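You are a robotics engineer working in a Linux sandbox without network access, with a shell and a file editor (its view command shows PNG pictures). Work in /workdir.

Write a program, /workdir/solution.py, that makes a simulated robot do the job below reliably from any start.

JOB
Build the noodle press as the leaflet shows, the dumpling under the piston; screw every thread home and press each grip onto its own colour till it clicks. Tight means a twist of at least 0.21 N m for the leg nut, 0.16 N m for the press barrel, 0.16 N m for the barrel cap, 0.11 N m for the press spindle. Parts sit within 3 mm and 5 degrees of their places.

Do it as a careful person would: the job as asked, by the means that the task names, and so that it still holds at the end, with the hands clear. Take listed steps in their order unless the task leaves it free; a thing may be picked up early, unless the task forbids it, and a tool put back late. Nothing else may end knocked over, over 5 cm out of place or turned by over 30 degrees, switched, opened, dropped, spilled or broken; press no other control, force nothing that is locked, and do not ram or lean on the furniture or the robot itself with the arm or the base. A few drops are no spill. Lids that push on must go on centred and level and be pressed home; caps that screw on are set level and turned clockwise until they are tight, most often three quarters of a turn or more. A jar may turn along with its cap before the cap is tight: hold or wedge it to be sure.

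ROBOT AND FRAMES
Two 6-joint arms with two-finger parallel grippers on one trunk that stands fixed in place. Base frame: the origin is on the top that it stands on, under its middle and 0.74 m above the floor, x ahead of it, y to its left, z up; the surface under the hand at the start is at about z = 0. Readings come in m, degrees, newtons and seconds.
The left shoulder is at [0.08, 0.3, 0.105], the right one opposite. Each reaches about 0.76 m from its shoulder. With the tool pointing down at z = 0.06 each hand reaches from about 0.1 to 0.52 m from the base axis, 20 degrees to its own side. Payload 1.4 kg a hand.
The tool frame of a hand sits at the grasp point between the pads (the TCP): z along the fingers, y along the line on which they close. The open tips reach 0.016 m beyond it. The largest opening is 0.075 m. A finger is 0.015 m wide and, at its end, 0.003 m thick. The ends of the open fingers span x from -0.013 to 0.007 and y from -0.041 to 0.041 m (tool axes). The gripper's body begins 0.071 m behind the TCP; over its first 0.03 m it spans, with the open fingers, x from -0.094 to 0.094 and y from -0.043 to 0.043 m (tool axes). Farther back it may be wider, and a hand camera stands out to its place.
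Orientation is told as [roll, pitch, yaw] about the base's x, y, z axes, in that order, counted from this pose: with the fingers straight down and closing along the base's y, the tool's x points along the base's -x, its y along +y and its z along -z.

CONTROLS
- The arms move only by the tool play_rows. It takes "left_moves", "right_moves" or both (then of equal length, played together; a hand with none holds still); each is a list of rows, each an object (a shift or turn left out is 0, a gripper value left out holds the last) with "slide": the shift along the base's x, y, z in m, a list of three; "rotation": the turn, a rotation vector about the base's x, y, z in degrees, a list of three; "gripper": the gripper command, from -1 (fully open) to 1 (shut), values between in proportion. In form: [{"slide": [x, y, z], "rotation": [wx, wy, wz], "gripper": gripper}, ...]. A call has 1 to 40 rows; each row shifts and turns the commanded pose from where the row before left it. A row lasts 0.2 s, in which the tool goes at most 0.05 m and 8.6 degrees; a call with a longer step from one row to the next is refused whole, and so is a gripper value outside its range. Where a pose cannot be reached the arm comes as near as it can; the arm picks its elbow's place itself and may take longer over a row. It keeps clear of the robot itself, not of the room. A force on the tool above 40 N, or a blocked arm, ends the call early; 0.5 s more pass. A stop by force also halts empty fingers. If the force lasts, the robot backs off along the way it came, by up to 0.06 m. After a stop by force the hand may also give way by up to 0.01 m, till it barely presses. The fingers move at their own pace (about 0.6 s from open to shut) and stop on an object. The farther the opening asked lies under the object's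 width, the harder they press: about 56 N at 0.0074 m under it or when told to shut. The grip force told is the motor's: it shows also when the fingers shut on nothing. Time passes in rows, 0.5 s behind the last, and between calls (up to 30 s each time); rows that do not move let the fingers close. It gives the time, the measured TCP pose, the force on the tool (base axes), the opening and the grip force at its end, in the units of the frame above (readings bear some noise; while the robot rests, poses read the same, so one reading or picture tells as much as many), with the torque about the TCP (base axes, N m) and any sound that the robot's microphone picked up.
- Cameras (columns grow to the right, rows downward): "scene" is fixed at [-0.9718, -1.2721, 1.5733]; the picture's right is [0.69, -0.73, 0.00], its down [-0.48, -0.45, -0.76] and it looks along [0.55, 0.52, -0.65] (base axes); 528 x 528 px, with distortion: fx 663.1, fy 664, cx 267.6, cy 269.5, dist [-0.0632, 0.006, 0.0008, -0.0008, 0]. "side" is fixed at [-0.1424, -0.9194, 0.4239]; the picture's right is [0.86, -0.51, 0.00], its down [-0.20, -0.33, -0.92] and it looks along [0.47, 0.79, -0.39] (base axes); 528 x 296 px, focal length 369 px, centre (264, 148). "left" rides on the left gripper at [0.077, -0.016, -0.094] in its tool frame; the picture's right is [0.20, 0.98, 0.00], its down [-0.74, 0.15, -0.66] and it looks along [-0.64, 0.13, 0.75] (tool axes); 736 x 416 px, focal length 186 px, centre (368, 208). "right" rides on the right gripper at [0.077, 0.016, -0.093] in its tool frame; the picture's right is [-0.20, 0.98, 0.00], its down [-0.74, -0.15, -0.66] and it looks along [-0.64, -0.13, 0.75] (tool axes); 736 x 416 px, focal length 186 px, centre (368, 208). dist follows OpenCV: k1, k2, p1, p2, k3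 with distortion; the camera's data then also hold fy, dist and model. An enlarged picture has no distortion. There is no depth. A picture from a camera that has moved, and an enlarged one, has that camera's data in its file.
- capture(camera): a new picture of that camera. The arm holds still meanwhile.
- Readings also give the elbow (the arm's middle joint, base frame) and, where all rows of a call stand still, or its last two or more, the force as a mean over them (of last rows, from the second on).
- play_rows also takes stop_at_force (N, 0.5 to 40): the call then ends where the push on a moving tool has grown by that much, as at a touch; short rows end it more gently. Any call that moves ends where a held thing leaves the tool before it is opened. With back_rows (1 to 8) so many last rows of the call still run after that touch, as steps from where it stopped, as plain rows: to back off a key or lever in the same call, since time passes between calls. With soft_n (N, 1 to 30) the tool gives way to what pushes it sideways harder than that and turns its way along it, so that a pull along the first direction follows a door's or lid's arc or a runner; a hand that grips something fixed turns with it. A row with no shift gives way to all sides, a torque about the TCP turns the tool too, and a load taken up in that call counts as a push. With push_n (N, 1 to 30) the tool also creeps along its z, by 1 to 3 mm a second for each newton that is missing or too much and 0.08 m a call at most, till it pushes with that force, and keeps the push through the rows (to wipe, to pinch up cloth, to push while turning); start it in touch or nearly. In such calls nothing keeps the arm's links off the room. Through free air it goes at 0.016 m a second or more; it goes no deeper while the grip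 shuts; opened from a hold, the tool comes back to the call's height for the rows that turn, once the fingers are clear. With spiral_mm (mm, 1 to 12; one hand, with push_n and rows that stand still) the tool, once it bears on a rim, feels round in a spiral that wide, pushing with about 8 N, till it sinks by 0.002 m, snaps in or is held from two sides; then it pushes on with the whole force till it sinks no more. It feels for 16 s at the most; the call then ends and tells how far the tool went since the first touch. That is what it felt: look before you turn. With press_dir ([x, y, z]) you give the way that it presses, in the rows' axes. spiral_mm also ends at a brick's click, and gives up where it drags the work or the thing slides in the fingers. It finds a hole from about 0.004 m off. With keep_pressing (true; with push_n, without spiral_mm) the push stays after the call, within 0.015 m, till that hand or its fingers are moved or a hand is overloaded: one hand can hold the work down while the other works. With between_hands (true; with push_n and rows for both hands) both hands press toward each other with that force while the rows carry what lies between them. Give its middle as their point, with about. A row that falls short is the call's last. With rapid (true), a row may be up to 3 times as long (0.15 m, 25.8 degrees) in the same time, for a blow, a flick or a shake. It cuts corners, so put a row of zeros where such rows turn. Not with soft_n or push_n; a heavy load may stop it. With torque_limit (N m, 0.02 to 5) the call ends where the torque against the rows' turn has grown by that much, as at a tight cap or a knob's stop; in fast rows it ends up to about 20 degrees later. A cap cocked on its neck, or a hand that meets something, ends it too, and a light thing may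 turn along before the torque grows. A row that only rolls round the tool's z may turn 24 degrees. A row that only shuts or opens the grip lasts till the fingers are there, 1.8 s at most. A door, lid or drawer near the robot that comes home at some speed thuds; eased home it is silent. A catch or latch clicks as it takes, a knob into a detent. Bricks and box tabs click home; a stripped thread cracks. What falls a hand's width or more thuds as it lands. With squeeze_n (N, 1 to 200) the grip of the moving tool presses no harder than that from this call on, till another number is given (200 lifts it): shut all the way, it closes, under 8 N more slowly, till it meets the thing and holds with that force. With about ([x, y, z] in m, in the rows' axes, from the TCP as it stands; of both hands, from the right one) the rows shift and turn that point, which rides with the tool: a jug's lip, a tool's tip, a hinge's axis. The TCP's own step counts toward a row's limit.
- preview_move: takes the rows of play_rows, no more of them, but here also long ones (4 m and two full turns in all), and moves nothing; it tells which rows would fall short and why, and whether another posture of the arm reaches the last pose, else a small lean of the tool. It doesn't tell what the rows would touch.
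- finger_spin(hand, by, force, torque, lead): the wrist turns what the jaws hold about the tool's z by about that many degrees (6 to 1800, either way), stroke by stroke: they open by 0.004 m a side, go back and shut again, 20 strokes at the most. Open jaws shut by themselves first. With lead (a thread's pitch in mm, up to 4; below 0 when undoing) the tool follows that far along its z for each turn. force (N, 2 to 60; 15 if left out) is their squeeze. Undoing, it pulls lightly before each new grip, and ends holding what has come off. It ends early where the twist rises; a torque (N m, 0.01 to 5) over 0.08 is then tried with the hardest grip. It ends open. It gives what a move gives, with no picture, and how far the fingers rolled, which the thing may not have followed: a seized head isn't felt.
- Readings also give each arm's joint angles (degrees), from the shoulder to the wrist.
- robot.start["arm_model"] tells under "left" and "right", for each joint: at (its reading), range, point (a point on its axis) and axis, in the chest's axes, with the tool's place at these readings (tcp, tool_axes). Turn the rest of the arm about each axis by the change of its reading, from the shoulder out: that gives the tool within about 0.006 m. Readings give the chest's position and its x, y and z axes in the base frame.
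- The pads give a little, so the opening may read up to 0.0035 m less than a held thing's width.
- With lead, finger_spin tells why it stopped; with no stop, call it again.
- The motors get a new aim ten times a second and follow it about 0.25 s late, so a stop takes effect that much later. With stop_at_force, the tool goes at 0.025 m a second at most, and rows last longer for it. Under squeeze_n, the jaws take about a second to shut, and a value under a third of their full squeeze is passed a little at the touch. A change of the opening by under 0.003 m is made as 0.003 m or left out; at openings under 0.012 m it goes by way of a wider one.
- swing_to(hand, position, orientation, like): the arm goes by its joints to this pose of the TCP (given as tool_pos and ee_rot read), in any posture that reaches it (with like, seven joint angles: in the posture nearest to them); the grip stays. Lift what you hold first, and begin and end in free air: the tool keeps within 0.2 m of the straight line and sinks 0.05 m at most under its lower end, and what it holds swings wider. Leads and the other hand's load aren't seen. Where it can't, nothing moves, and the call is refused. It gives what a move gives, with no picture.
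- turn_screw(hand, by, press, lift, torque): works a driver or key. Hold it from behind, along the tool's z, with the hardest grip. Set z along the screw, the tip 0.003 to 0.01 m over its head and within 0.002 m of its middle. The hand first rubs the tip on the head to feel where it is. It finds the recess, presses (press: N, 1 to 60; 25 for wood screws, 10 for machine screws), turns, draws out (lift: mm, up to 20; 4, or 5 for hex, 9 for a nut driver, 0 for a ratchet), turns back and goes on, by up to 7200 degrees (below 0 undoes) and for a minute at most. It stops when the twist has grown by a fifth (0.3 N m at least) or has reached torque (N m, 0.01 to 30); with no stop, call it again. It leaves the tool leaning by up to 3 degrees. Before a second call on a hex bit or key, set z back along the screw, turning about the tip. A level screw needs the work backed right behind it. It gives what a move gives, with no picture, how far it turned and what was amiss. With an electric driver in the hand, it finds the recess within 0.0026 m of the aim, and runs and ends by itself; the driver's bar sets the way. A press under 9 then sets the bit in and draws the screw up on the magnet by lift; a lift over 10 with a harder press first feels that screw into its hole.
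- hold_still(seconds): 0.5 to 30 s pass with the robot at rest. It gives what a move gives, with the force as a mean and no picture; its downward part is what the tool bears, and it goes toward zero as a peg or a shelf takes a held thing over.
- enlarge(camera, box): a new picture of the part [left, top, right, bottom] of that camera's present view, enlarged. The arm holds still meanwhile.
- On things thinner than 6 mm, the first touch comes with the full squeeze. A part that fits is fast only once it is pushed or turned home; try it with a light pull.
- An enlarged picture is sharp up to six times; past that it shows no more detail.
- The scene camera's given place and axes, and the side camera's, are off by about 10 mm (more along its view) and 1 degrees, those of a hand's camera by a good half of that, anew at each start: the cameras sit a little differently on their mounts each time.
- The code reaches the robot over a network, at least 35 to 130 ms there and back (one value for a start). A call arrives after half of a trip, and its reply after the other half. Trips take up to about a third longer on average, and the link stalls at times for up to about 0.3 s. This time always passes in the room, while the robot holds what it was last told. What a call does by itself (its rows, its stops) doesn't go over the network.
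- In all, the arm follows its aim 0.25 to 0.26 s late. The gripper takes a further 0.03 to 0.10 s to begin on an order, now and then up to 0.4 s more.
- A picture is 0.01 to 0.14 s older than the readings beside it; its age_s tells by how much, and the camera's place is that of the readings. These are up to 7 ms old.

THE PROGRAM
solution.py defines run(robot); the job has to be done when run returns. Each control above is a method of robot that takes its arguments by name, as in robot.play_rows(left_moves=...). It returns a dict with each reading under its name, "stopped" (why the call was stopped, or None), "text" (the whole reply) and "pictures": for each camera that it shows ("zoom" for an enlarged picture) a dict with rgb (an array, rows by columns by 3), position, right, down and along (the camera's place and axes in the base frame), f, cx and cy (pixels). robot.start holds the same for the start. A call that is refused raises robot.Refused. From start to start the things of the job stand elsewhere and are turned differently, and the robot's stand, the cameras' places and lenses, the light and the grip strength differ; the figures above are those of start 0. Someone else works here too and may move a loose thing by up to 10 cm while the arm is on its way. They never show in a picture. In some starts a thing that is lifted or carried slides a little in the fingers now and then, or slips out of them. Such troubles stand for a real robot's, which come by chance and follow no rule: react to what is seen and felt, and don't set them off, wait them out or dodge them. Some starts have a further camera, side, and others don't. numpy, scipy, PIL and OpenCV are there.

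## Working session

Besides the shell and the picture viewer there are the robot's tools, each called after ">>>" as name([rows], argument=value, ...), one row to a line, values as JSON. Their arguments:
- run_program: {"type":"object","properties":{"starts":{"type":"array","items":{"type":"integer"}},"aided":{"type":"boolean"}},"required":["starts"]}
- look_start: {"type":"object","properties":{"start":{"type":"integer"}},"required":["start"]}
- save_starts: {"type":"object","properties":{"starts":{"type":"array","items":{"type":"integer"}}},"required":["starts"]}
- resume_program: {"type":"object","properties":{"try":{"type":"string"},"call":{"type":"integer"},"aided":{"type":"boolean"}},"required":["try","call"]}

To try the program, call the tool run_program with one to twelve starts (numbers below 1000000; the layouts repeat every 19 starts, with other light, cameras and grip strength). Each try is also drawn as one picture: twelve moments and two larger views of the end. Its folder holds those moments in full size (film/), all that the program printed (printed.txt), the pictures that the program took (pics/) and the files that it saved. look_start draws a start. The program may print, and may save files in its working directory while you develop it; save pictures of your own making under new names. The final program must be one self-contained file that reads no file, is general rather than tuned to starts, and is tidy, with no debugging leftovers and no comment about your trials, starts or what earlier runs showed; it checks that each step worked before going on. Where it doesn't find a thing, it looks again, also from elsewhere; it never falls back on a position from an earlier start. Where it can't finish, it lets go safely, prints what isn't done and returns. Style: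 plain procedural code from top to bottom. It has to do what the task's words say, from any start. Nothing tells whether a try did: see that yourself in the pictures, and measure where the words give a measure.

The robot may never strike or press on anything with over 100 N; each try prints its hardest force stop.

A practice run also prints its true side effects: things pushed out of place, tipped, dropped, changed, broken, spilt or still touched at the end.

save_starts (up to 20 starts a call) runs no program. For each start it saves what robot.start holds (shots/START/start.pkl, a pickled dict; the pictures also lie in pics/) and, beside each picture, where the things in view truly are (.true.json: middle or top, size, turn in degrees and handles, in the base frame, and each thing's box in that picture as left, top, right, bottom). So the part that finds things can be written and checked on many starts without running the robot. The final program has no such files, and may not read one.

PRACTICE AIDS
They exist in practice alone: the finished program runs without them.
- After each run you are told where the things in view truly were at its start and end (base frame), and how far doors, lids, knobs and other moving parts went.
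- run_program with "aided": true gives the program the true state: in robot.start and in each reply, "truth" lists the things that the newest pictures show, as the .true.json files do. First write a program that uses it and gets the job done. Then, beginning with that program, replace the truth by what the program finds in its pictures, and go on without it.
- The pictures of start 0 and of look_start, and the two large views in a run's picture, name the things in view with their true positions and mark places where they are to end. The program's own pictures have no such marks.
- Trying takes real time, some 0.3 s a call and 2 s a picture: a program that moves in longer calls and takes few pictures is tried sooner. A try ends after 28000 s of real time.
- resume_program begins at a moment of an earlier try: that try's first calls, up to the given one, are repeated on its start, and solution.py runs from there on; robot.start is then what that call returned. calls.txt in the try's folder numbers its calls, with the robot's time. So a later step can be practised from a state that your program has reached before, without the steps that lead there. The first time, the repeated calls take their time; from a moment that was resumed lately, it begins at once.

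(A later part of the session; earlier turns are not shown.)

```bash
cd /workdir && sed -n '1,/^def fit_loosely/p' src/p4_sight.py
```

```text
# ---------------------------------------------------------------- fitting parts to pictures

EDGE_WAYS = 8


def hues(rgb):
    """For each pixel: how much redder than green, greener than blue and how bright it is."""
    red, green, blue = np.moveaxis(np.log(cv2.GaussianBlur(rgb, (0, 0), 0.8).astype(np.float32) + 6), -1, 0)
    return np.dstack([red - green, green - blue, (red + green + blue) / 3])


def colour_masks(rgb, table):
    warm, yellow, bright = np.moveaxis(hues(rgb) - table, -1, 0)
    red, green = (warm > 0.35) & (yellow < 0.08), warm < -0.3
    brown = (warm > 0.3) & (yellow < 1.3 * warm) & ~red
    brass = (yellow > 0.4) & ~brown & ~green
    strong = red | green | brown | brass
    dark = (bright < -0.7) & (yellow < 0) & ~strong
    return {"red": red, "green": green, "brown": brown, "brass": brass, "dark": dark, "warm": red | brown | brass,
            "pale": ((yellow < -0.08) | dark | (bright > 0.3)) & ~strong, "shiny": red | brown | brass | (bright < -1.2),
            "white": yellow < 0.035}


def edge_maps(edges, angle):
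    """For each direction, the distance from every pixel to an edge that runs so."""
    running_so = [edges & (np.cos(2 * (angle - way)) > 0.7) for way in np.arange(EDGE_WAYS) * np.pi / EDGE_WAYS]
    return np.minimum([cv2.distanceTransform((~one).astype(np.uint8), cv2.DIST_L2, 3) for one in running_so], 99)


def prepare(side, shot):
    """A picture with its colours and edges."""
    image = cv2.GaussianBlur(np.log(shot["rgb"].astype(np.float32) + 25), (0, 0), 0.8)
    dx, dy = (cv2.Sobel(image, cv2.CV_32F, *order, scale=1 / 8) for order in ((1, 0), (0, 1)))
    xx, xy, yy = ((a * b).mean(axis=2) for a, b in ((dx, dx), (dx, dy), (dy, dy)))
    strength, angle = np.sqrt(xx + yy), 0.5 * np.arctan2(2 * xy, xx - yy)
    faint = max(0.012, 2.5 * np.median(strength))
    gradient = [(1000 * strength * f(angle)).astype(np.int16) for f in (np.cos, np.sin)]
    edges = cv2.Canny(*gradient, 1000 * faint, 1500 * faint, L2gradient=True) > 0
    return {"side": side, "rgb": shot["rgb"], "image": image, "faint": faint, "edges": edges, "angle": angle,
            "distances": edge_maps(edges, angle), "masks": colour_masks(shot["rgb"], arms[side]["table"]),
            "f": shot["f"], "centre": np.array([shot["cx"], shot["cy"]]) - 0.5, "size": np.array(image.shape[1::-1])}


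def pixels_of(picture, seen):
    """Where points given in the camera's frame show."""
    return picture["f"] * seen[..., :2] / np.maximum(seen[..., 2:], 1e-3) + picture["centre"]


def inside(picture, pixels, border=3):
    return ((pixels > border) & (pixels < picture["size"] - 1 - border)).all(axis=-1)


def hidden_by_robot(eye, points):
    hidden = np.zeros(len(points), bool)
    for arm in SIDES:
        balls = arm_balls(arm, arms[arm]["joints"], arms[arm]["gap"])[2 * len(FINGER_BALLS):]
        hidden |= behind_balls(balls[length(balls[:, :3] - eye) > balls[:, 3] + 0.03], eye, points)
        for mirror in (1, -1):
            into = pose([0, -arms[arm]["gap"] / 2, 0]) @ np.diag([1, mirror, 1, 1]) @ inverse(where(arm))
            start = apply(into, eye)
            hidden |= behind_solid(FINGER, start, apply(into, points) - start, 0.995, 1.0 * MM)
    return hidden


def hidden_by_parts(eye, points, skip=()):
    hidden = np.zeros(len(points), bool)
    for name, model in parts.items():
        frame = where(name)
        ball = np.r_[apply(frame, model["middle"]), model["radius"]]
        behind = behind_balls(ball[None], eye, eye + 9 * (points - eye)) & ~hidden
        if name not in skip and behind.any():
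            hidden[behind] = behind_part(model, apply(inverse(frame), eye), apply(inverse(frame), points[behind]))
    return hidden


def soft_edges(samples, pixels):
    """Of the dumpling's edges only its outline and its flat ends show."""
    sides = ConvexHull(pixels).equations
    outermost = (pixels @ sides[:, :2].T + sides[:, 2]).max(axis=1) > -0.005 * np.ptp(pixels, axis=0).max()
    return outermost | (np.abs(samples[:, 2] - 18 * MM) > 17.9 * MM)


def squashed(name, samples):
    """The dumpling's edge samples as the fingers flatten it, if they hold it."""
    if belief["parent"][name] not in SIDES:
        return samples
    closing = belief["value"][name][1, :3]
    lost = 1 - min((arms[belief["parent"][name]]["gap"] + MM) / 0.042, 1)
    return samples - lost * np.outer((samples[:, :3] - parts[name]["middle"]) @ closing, np.r_[closing, 0, 0, 0])


def visible_edges(name, picture):
    frame, camera = where(name), where(picture["side"] + " camera")
    samples, numbers = outline(parts[name], apply(inverse(frame), camera[:3, 3]))
    points = apply(frame, samples[:, :3])
    pixels = pixels_of(picture, apply(inverse(camera), points))
    shown = inside(picture, pixels)
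    if name == "dumpling" and shown.any():
        shown &= soft_edges(samples, pixels)
        samples = squashed(name, samples)
    if shown.any():
        shown[shown] = ~(hidden_by_robot(camera[:3, 3], apply(frame, samples[shown, :3]))
                         | hidden_by_parts(camera[:3, 3], points[shown]))
    return samples[shown], np.unique(numbers[shown], return_inverse=True)[1]


def project_edges(picture, frame, samples):
    """The samples' pixels, normals, spacing, pixels a metre, and how they move along the normals with the pose."""
    seen, steps = apply(frame, samples[:, :3]), samples[:, 3:] @ frame[:3, :3].T
    slants, scale = seen[:, :2] / seen[:, 2:], picture["f"] / seen[:, 2]
    steps = (steps[:, :2] - slants * steps[:, 2:]) * scale[:, None]
    spacing = length(steps) + 1e-9
    normals = np.c_[-steps[:, 1], steps[:, 0]] / spacing[:, None]
    pushes = (np.c_[normals, -(normals * slants).sum(axis=1)] * scale[:, None]) @ frame[:3, :3]
    return pixels_of(picture, seen), normals, spacing, scale, np.c_[pushes, np.cross(samples[:, :3], pushes)]


def spots_of(picture, pixels):
    spots = np.clip(np.round(pixels).astype(int), 0, picture["size"] - 1)
    return spots[..., 1], spots[..., 0]


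def colour_distances(picture, name):
    """How far each pixel lies off the part's colour; pale steel mirrors the room, so any colour may be its own."""
    colour = shape_of(name)["colour"]
    if colour == "pale" and name != "dumpling":
        return np.zeros(picture["size"][::-1], np.float32)
    mask = picture["masks"][{"green": "green", "dark": "pale", "brass": "shiny", "pale": "white"}.get(colour, "warm")]
    return np.clip(cv2.distanceTransform((~mask).astype(np.uint8), cv2.DIST_L2, 3) - 2, 0, 99)


def edge_distances(picture, pixels, normals, off_colour):
    ways = np.round(np.arctan2(normals[:, 1], normals[:, 0]) * EDGE_WAYS / np.pi).astype(int) % EDGE_WAYS
    spots = spots_of(picture, pixels)
    return np.where(inside(picture, pixels, 0), picture["distances"][(ways, *spots)] + off_colour[spots], 99)


def nearest_edges(picture, pixels, normals, width):
    """The offset along each normal to the likeliest edge, and that edge's strength."""
    offsets = np.arange(-int(2.5 * width) - 3, int(2.5 * width) + 4)
    profiles = 0
    for aside in (-1.2, 0, 1.2):
        spots = (pixels + aside * normals[:, ::-1] * [1, -1])[:, None] + offsets[:, None] * normals[:, None]
        profiles = profiles + cv2.remap(picture["image"], spots.astype(np.float32), None, cv2.INTER_LINEAR,
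                                        borderMode=cv2.BORDER_REPLICATE) / 3
    slopes = np.sqrt((((profiles[:, 2:] - profiles[:, :-2]) / 2) ** 2).mean(axis=2))
    before, peak, after = slopes[:, :-2], slopes[:, 1:-1], slopes[:, 2:]
    real = (peak >= before) & (peak > after) & (peak > 0.7 * picture["faint"])
    scores = real * np.minimum(peak, 0.08) ** 0.7 * np.exp(-0.5 * (offsets[2:-2] / width) ** 2)
    best = np.arange(len(pixels)), scores.argmax(axis=1)
    shift = 0.5 * (before - after)[best] / np.minimum((before - 2 * peak + after)[best], -1e-9)
    return offsets[2:-2][best[1]] + np.clip(shift, -0.5, 0.5), (peak * real)[best]


def search_edges(picture, frame, samples, root, off_colour):
    """The pose, as a multiple of its spread, that lays most samples on edges."""
    samples = samples[::1 + len(samples) // 160]
    _, normals, spacing, scale, moves = project_edges(picture, frame, samples)
    weights = np.minimum(spacing, 6) / np.minimum(spacing, 6).sum()
    finest = max(1.0, 0.15 * MM * scale.mean())
    best, width = np.zeros(6), 1.5 * np.eye(6)
    for _ in range(12):
        reach = np.sqrt(weights @ length(moves @ root @ width) ** 2)
        if reach < finest:
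            break
        tries = best + np.vstack([np.zeros(6), chance.normal(size=(500, 6))]) @ width.T
        pixels = pixels_of(picture, apply(frame @ nudge(tries @ root.T), samples[:, :3]))
        near = max(finest, reach / 6)
        scores = 1 / (1 + (edge_distances(picture, pixels, normals, off_colour) / near) ** 2) @ weights
        scores -= 0.5 * (off_colour[spots_of(picture, pixels)] > near) @ weights + 0.004 * length(tries) ** 2
        elite = tries[np.argsort(-scores)[:20]]
        best = elite[0]
        width = np.linalg.cholesky(0.7 * np.cov(elite.T) + 0.08 * width @ width.T)
    return best


def fit(name, picture):
    """Fits a part's edges to the picture within its present doubt; None where too little of it shows."""
    camera = picture["side"] + " camera"
    samples, numbers = visible_edges(name, picture)
    if len(samples) < 20:
        return None
    frame, rows = inverse(where(camera)) @ where(name), relative_sensitivity(name, camera)
    if np.minimum(project_edges(picture, frame, samples)[2], 6).sum() < 50:
        return None
    blur, grain = np.array((0.4, 0.45) if name == "dumpling" else (0.05, 0.17)) * MM
    blur += 0.1 * length(frame[:3, 3]) / picture["f"]
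    floor = np.repeat([blur, blur / parts[name]["radius"]], 3)
    depth = np.r_[inverse(frame)[:3, 3] - parts[name]["middle"], 0, 0, 0] * 0.25 * MM / parts[name]["girth"]
    root = np.linalg.cholesky(rows @ belief["cover"] @ rows.T + np.diag(floor**2) + np.outer(depth, depth))
    off_colour = colour_distances(picture, name)
    found = np.r_[search_edges(picture, frame, samples, root, off_colour), np.zeros(numbers.max() + 1)]
    for width in (3.0, 2.2, 1.7, 1.3, 1.3):
        pixels, normals, spacing, scale, moves = project_edges(picture, frame @ nudge(root @ found[:6]), samples)
        near = max(1.0, grain * scale.mean())
        offsets, strengths = nearest_edges(picture, pixels, normals, width * near)
        strengths *= off_colour[spots_of(picture, pixels + offsets[:, None] * normals)] < near
        biases = np.eye(numbers.max() + 1)[numbers] * (0.15 * MM * scale + 0.1)[:, None]
        misses = offsets - biases @ found[6:]
        shown = np.minimum(spacing, 6) * inside(picture, pixels)
        weights = shown / 6 * np.minimum(strengths / 0.05, 1) / (1 + (misses / (0.5 * width * near)) ** 2) ** 2
        design = np.c_[moves @ root, biases]
        weighted = design.T * weights / (0.6 * near) ** 2
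        cover = np.linalg.inv(weighted @ design + np.eye(len(found)))
        found = cover @ weighted @ (misses + design @ found)
    match = shown @ ((strengths > picture["faint"]) & (np.abs(offsets) < 1.2 * near)) / (shown.sum() + 1e-9)
    match **= 1.5 if name == "dumpling" else 1
    return {"match": match, "surprise": length(found[:6]), "extent": shown.sum(), "change": root @ found[:6],
            "update": (rows, root, found[:6], cover[:6, :6])}


def best_fit(name, picture, tries=3):
    return max(filter(None, (fit(name, picture) for _ in range(tries))), key=lambda result: result["match"], default=None)


def fit_loosely(name, picture, deviations, turns=(np.eye(4),) * 3):
```

```bash
cd /workdir && wc -l src/*.py
```

```text
   154 src/p1_arm.py
   240 src/p2_shapes.py
   185 src/p3_belief.py
   281 src/p4_sight.py
   302 src/p5_motion.py
   493 src/p6_finding.py
   497 src/p7_handling.py
   143 src/p8_fitting.py
   196 src/p9_screwing.py
   368 src/pa_job.py
  2859 total
```

```bash
cd /workdir && cat src/pa_job.py
```

```text
# ---------------------------------------------------------------- the job

STEPS = (  # the leaflet's order: each part, what it goes on, and its seat's height there in mm
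    ("dish", "base", 14), ("leg 1", "base", 14), ("leg 2", "base", 14), ("leg 3", "base", 14), ("plate", "base", 84.4),
    ("nut 1", "leg 1", 80.4), ("nut 2", "leg 2", 80.4), ("nut 3", "leg 3", 80.4), ("die", "plate", 10),
    ("barrel", "plate", 10), ("dumpling", "barrel", 3), ("piston", "barrel", 39), ("cap", "barrel", 68),
    ("spindle", "cap", 6), ("red grip", "spindle", 61.3), ("green grip", "spindle", 61.3))
PINCH_GAP = 0.06
PINCHED = 0.0364
TOPPLING = 0.052  # the cap can't rest on its side: to be turned over it is let go aslant, this high over the table
HANDY = 1.7
ATTEMPTS = 12


def seats_of(name, height):
    """The poses in its holder's frame at which the part is in place."""
    if "grip" in name:
        return pose([PIN_X[name.split()[0]] * MM, 0, height * MM]) @ likenesses(name)
    if "leg" not in name:
        return raised(height * MM) @ likenesses("nut" if name in ("spindle", "dumpling") else name)
    sockets = spin(2, LEG_ANGLES) @ pose([0.08, 0, height * MM])
    taken = [belief["value"][other][:2, 3] for other in rig["done"] if "leg" in other]
    return np.concatenate([socket @ likenesses(name) for socket in sockets
                           if all(length(socket[:2, 3] - place) > 0.03 for place in taken)])


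def seat_under(name, holder, seats):
    """The seat on which the part sits, or in whose thread; None if it is elsewhere."""
    offsets = inverse(where(holder) @ seats) @ where(name)
    best = np.argmin(length(offsets[:, :3, 3]) + 0.01 * np.abs(heading(offsets)))
    centred = length(offsets[best, :2, 3]) < (4 if name in ("dish", "dumpling") else 2.5) * MM
    if kind_of(name) in THREADS:
        highest = ENTRIES[kind_of(name)][0] + (2.5 if name == "spindle" else 0.5)
    else:
        highest = 10 if "grip" in name else 2.5
    entered = offsets[best, 2, 3] < highest * MM
    return seats[best] if centred and entered and lean(offsets[best]) < 5 * DEG else None


def goals_of(name, holder, seats):
    """Where the hand has to take the part, from how far above it comes, and how far it then has to turn it."""
    mouth, release = ENTRIES[kind_of(name)][:2]
    sweep = {"nut": 30, "barrel": 60, "cap": 60, "spindle": 30}.get(kind_of(name), 0) * DEG
    return where(holder) @ seats @ raised(release * MM), (mouth - release + 12) * MM, sweep


def plan_from(name, frame, goals):
    """The plan to take the part to the goals, if it lay at this pose."""
    value, parent = belief["value"][name], belief["parent"][name]
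    belief["value"][name], belief["parent"][name] = frame, None
    plan = plan_move(name, *goals)
    belief["value"][name], belief["parent"][name] = value, parent
    return plan


def handy_rests(name, goals, limit):
    """Poses on the table, each with those that look the same, from which the part can be taken handily to the goals."""
    places = free_places(name, [nearest_arm(middle_of(name)), nearest_arm(where("base")[:3, 3])])
    fallen = lean(where(name) @ likenesses(name)).min() > 25 * DEG
    tips = [tip for tip in TIPS[kind_of(name)] if tip == 0 or fallen and tip * DEG < max(100 * DEG, lean(where(name)) + 0.3)]
    tips = tips or TIPS[kind_of(name)]
    for number, place in enumerate(places[:80:2]):
        rests = [frame for tip, frame in resting_poses(name, True) if tip == tips[number % len(tips)]]
        rest = rests[chance.integers(len(rests))]
        onward = plan_from(name, pose(place) @ rest, goals)
        if onward and onward["placing"] < min(limit, HANDY + 0.1 * number) and onward["cost"] < 2 * HANDY + 0.1 * number:
            leans = (0, -9, 9) if lean(rest) > 45 * DEG and name != "spindle" else (0,)
            frames = [pose(place) @ on_table(name, pose(axes=rest[:3, :3]) @ spin(0, one * DEG)) for one in leans]
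            if name == "cap" and lean(where(name)) > 120 * DEG > lean(rest):
                frames = pose(place + TOPPLING * UP) @ spin(2, np.arange(0, 360, 30) * DEG) @ on_table(name, spin(0, 57 * DEG))
            yield np.concatenate([frame @ likenesses(name) for frame in frames])


def plan_shift(name, goals, limit, depth=2):
    """A plan, with its poses, to set the part down where it can be taken on to the goals, if need be by more shifts."""
    plans, beyond_reach = [], []
    for _, frames in zip(range(10), handy_rests(name, goals, limit)):
        plan = plan_move(name, frames, 0.02)
        if plan and plan["cost"] < 2 * HANDY:
            return plan, frames
        plans += [(plan, frames)] if plan else []
        beyond_reach.append(frames)
    if depth and beyond_reach and not plans:
        return plan_shift(name, (np.concatenate(beyond_reach[:3]), 0.02), np.inf, depth - 1)
    return min(plans, key=lambda one: one[0]["cost"], default=(None, None))


def bring(name, holder, seats):
    """Gets the part into a hand and over one of its seats; tells the arm and that seat."""
    plan = plan_move(name, *goals_of(name, holder, seats))
    for shifts in range(4):
        if plan and plan["cost"] + plan["placing"] < (3 + shifts) * HANDY and plan["placing"] < (1 + shifts / 2) * HANDY:
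            break
        shift, frames = plan_shift(name, goals_of(name, holder, seats), plan["placing"] - 0.7 if plan else np.inf)
        if shift:
            take(name, shift)
            set_down(shift["side"], name, frames)
        elif plan:
            break
        elif look_from_elsewhere(nearest_arm(middle_of(name)), name) < SEEN:
            lose(name)
            raise Trouble("it is no longer where it was")
        else:
            rescue = plan_rescue(name)
            take(name, rescue)
            put_aside(rescue["side"], name)
        plan = plan_move(name, *goals_of(name, holder, seats))
    if plan is None:
        raise Trouble("no grasp was found")
    take(name, plan)
    if name == "dumpling" and lean(belief["value"][name]) < np.pi / 2:
        turn_round(name)
    for _ in range(3):
        in_hand = belief["value"][name]
        seat = seats[hover(plan["side"], name, *goals_of(name, holder, seats))]
        look_at_fit(plan["side"], name, holder, seat)
        if length(twist_of(inverse(in_hand) @ belief["value"][name])[3:]) < 8 * DEG:
            break
    return plan["side"], seat


def come_to_pinch(name):
    """Brings a level hand before a grip, to have one finger over it and the other under the bar; tells the arm and grasp."""
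    ways = spin(2, np.arange(0, 360, 7.5) * DEG)[:, None] @ spin(0, np.array([90, -90]) * DEG)
    grasps = (raised(10 * MM) @ ways @ pose(-PAD / 2)).reshape(-1, 4, 4)
    paths = pick_poses(name, where(name) @ grasps)[:3]
    costs = np.array([path_cost(side, paths) + crowding(side, paths, PINCH_GAP) for side in SIDES])
    costs += rig["unrest"] * chance.random(costs.shape)
    for arm, way in zip(*np.unravel_index(np.argsort(costs, axis=None)[:20], costs.shape)):
        side = SIDES[arm]
        if costs[arm, way] < np.inf and permitted(side, paths[::-1, way], PINCH_GAP):
            park(OTHER[side])
            set_gap(side, PINCH_GAP, squeeze_n=200)
            if travel(side, joints_for(side, paths[2, way])):
                return side, grasps[way]
    raise Trouble("the hand can't get at it")


def press_home(name):
    """Squeezes a grip down its pin till it clicks, and with that hold makes sure that the spindle is still tight."""
    side, grasp = come_to_pinch(name)
    grips = [other for other in parts if belief["parent"][other] == "spindle"]
    for back in (0.03, 0.0):
        if max(inspect(side, "spindle", *grips)) < SEEN:
            confirm(side, name)
            raise Trouble("it does not show well")
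        slide_to(side, drawn_back(where(name) @ grasp, back), 0.3)
        settle(side, drawn_back(where(name) @ grasp, back), 1 * MM + back / 30)
    set_gap(side, 0)
    if abs(arms[side]["gap"] - PINCHED) < 3 * MM:
        tighten(side, "spindle", 8 * NIP, 0.33)
    set_gap(side, PINCH_GAP)
    doubt(name, spread(0.1, 3, 0.5, 0))
    draw_back(side)
    confirm(side, name)
    if not rig["clicked"]:
        raise Trouble("it did not click")


def lowest_release(side, name, frame):
    """The lowest tool pose over the dumpling's place at which the opening fingers stay clear of the barrel."""
    tools = tool_for(name, frame @ raised(np.arange(52, 64, 0.5) * MM))
    free = clearance(side, joints_for(side, tools), release_gap(name, arms[side]["held width"])) > 1.5 * MM
    return tools[np.argmax(np.r_[free[:-1], True])]


def put_in(name, holder, seats):
    """Takes the part as far into its place as the hand can, and lets go; tells the arm."""
    rig["clicked"] = False
    side, seat = bring(name, holder, seats)
    if "grip" in name and wrong_way_round(side, holder):
        raise Trouble("the pins stand the other way round")
    if not enter(side, name, holder, seat):
        raise Trouble("it did not go in")
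    if name == "dumpling":
        settle(side, lowest_release(side, name, where(holder) @ seat))
    let_go(side, name, holder)
    doubt("base", spread(0.4, 0, 0, 0.2))
    fall = miss_of(name, where(holder) @ seat)[2] / MM - ENTRIES[kind_of(name)][1]
    doubt(name, spread(3, max(1.5, 0.7 * fall), 2, 2))
    note_coaxial(name, holder, seat)
    if name == "dumpling":
        believe(name, seat, spread(2, 0.5, 0.5, 1), holder)
    if kind_of(name) not in THREADS:
        draw_back(side)
    if name != "dumpling":
        confirm(side, name)
    return side


def lies_askew(side, name, holder):
    """Looks down the barrel whether the dumpling has tumbled or has landed off the middle."""
    matches = inspect(side, holder, name, around=corners_of(name))[1], look_from_elsewhere(side, name)
    return max(matches) < 0.75 or length(belief["value"][name][:2, 3]) > 2.6 * MM


def keep_off(name, holder, seats):
    """While a part is missing, keeps the hands high over the table and away from where it may stand on the press."""
    model, missing = shape_of(name), name not in parts
    middles = apply(where(holder) @ seats @ raised(ENTRIES[kind_of(name)][1] * MM), model["middle"])
    rig["unseen"] = [np.r_[middle, model["radius"]] for middle in np.unique(middles.round(2), axis=0) if missing]
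    rig["floor"] = 0.1 * missing


def find_press():
    """Looks where the press stands, which a hand may have dragged; what is built is still where it was put."""
    for name, seated in rig["done"].items():
        turned_on = spin(2, heading(inverse(seated) @ belief["value"][name]))
        add_part(name, seated @ turned_on, spread(0.4, 0.4, 0.4, 2), belief["parent"][name])
    for slack in (1.5, 8, 20) if "base" in parts else ():
        doubt("base", spread(slack, 0, 0, 0.7 * slack))
        if look_from_elsewhere(nearest_arm(middle_of("base")), "base") > 0.65:
            return
    lose("base")
    find_base()


def find(name, holder, seats):
    """Looks for a part that is not where it was: where it may have dropped back or in, then all over the table."""
    last = rig["last seen"].get(name, where("base"))[:3, 3]
    seat = seats[np.argmin(length((where(holder) @ seats)[:, :3, 3] - last))]
    guesses = [(holder, seat @ raised(ENTRIES[kind_of(name)][1] * MM * (kind_of(name) in THREADS)))]
    for parent, frame in guesses + [rig["last rest"][name]] if name in rig["last rest"] else ():
        if name not in parts and length(((where(parent) @ frame)[:3, 3] - last)[:2]) < 0.04:
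            add_part(name, frame, np.clip(4 * rig["unrest"] - 1, 1, 6) * spread(2, 1, 1.5, 3), parent)
            if look_from_elsewhere(nearest_arm(last), name) < SEEN + 0.15:
                del parts[name]
    if name in parts:
        return
    reach, views = 0.1 + 0.12 * rig["unrest"], round(2 + 5 * rig["unrest"])
    if not explore([name], last * [1, 1, 0], reach, views, fallen=True) and not comb(name, last * [1, 1, 0], 3):
        if name != "dumpling" or length((last - middle_of(holder))[:2]) > 0.03:
            raise Trouble("it was not found")
        add_part(name, seat, spread(2, 0.5, 0.5, 1), holder)
        return
    side = fresh_view(nearest_arm(middle_of(name)), name)
    match = inspect(side, name)[0] if side else 1.0
    if (inspect(side, name)[0] if side and wrong_way_round(side, name) else match) < SEEN + 0.1:
        del parts[name]
        raise Trouble("what was taken for it is something else")


def recover():
    """Frees both hands after a step that went wrong; a part that is stuck is left where it is."""
    for side in SIDES:
        for name in held_by(side):
            shows_in_hand(side, name, inspect(side, name)[0])
            if arms[side]["knocks"] > 1:
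                lose(name)
        withdraw(side)
        for name in held_by(side):
            put_aside(side, name)


def install(name, holder, seats):
    """Does one step of the leaflet."""
    side = nearest_arm(middle_of("base"))
    if seat_under(name, holder, seats) is None:
        side = put_in(name, holder, seats)
    seat = seat_under(name, holder, seats)
    if seat is None:
        raise Trouble("it does not sit in its place")
    attach(name, holder)
    if kind_of(name) in THREADS:
        screw_home(side, name, holder, seat)
    if "grip" in name:
        press_home(name)
    if name == "dumpling":
        rig["askew"] = lies_askew(side, name, holder)
    rig["done"][name] = belief["value"][name]


def remove(name, holder, seats):
    """Takes the barrel or the dumpling off the press, if it is still there, and sets it down on the table."""
    seat = seat_under(name, holder, seats)
    if name == "barrel" and seat is not None:
        put_aside(screw_off(name, holder, seat), name)
    elif length((middle_of(name) - where("base")[:3, 3])[:2]) < 0.03:
        attach(name, holder)
        shift, frames = plan_shift(name, goals_of(name, holder, seats), np.inf)
        plan = shift or plan_rescue(name)
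        take(name, plan)
        if shift:
            set_down(plan["side"], name, frames)
        else:
            put_aside(plan["side"], name)


def persist(work, name, holder, height):
    """Does some work on a part and its seat, trying again after any trouble; tells whether it is done."""
    for attempt in range(ATTEMPTS):
        rig["unrest"] = 0.4 * attempt
        try:
            if attempt:
                recover()
            seats = seats_of(name, height)
            keep_off(name, holder, seats)
            if attempt:
                find_press()
            if name not in parts:
                find(name, holder, seats)
            elif attempt and belief["parent"][name] == holder:
                doubt(name, spread(1, 1, 1, 2))
                look_from_elsewhere(nearest_arm(middle_of("base")), name)
            keep_off(name, holder, seats)
            work(name, holder, seats)
            return True
        except Exception as trouble:
            print(f"{name}: {trouble}")
    return False


def empty_barrel():
    """No finger reaches the dumpling down in the barrel: the barrel has to come off first."""
    print("dumpling: it has landed askew")
    del rig["done"]["barrel"], rig["done"]["dumpling"]
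    rig["unscrewed"] = 0.0
    add_part("dumpling", raised(3 * MM), spread(2, 0.5, 0.5, 1), "die")
    if persist(remove, "barrel", "plate", 10):
        persist(remove, "dumpling", "die", 3)


def build(redos):
    """Does the steps that are left, in their order."""
    for name, holder, height in STEPS:
        if name not in rig["done"] and not persist(install, name, holder, height) and "grip" not in name:
            return
        if name == "dumpling" and rig["askew"] and redos:
            empty_barrel()
            build(redos - 1)
            return


def leave():
    """Sets down what is still held and takes both hands away from the press."""
    for _ in range(3):
        try:
            recover()
            if all([park(side) for side in SIDES]):
                return
        except Exception as trouble:
            print(f"leaving: {trouble}")


def get_ready():
    """Takes stock, anew after any trouble; tells whether that worked."""
    for attempt in range(6):
        try:
            if attempt:
                recover()
            else:
                lift_hands()
            take_stock()
            return True
        except Exception as trouble:
            print(f"looking round: {trouble}")
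    return False


def run(robot):
    wake(robot)
    if get_ready():
        build(redos=5)
    leave()
    missing = [name for name, _, _ in STEPS if name not in rig["done"]]
    print("Not done: " + ", ".join(missing) if missing else "The press is built.")
```

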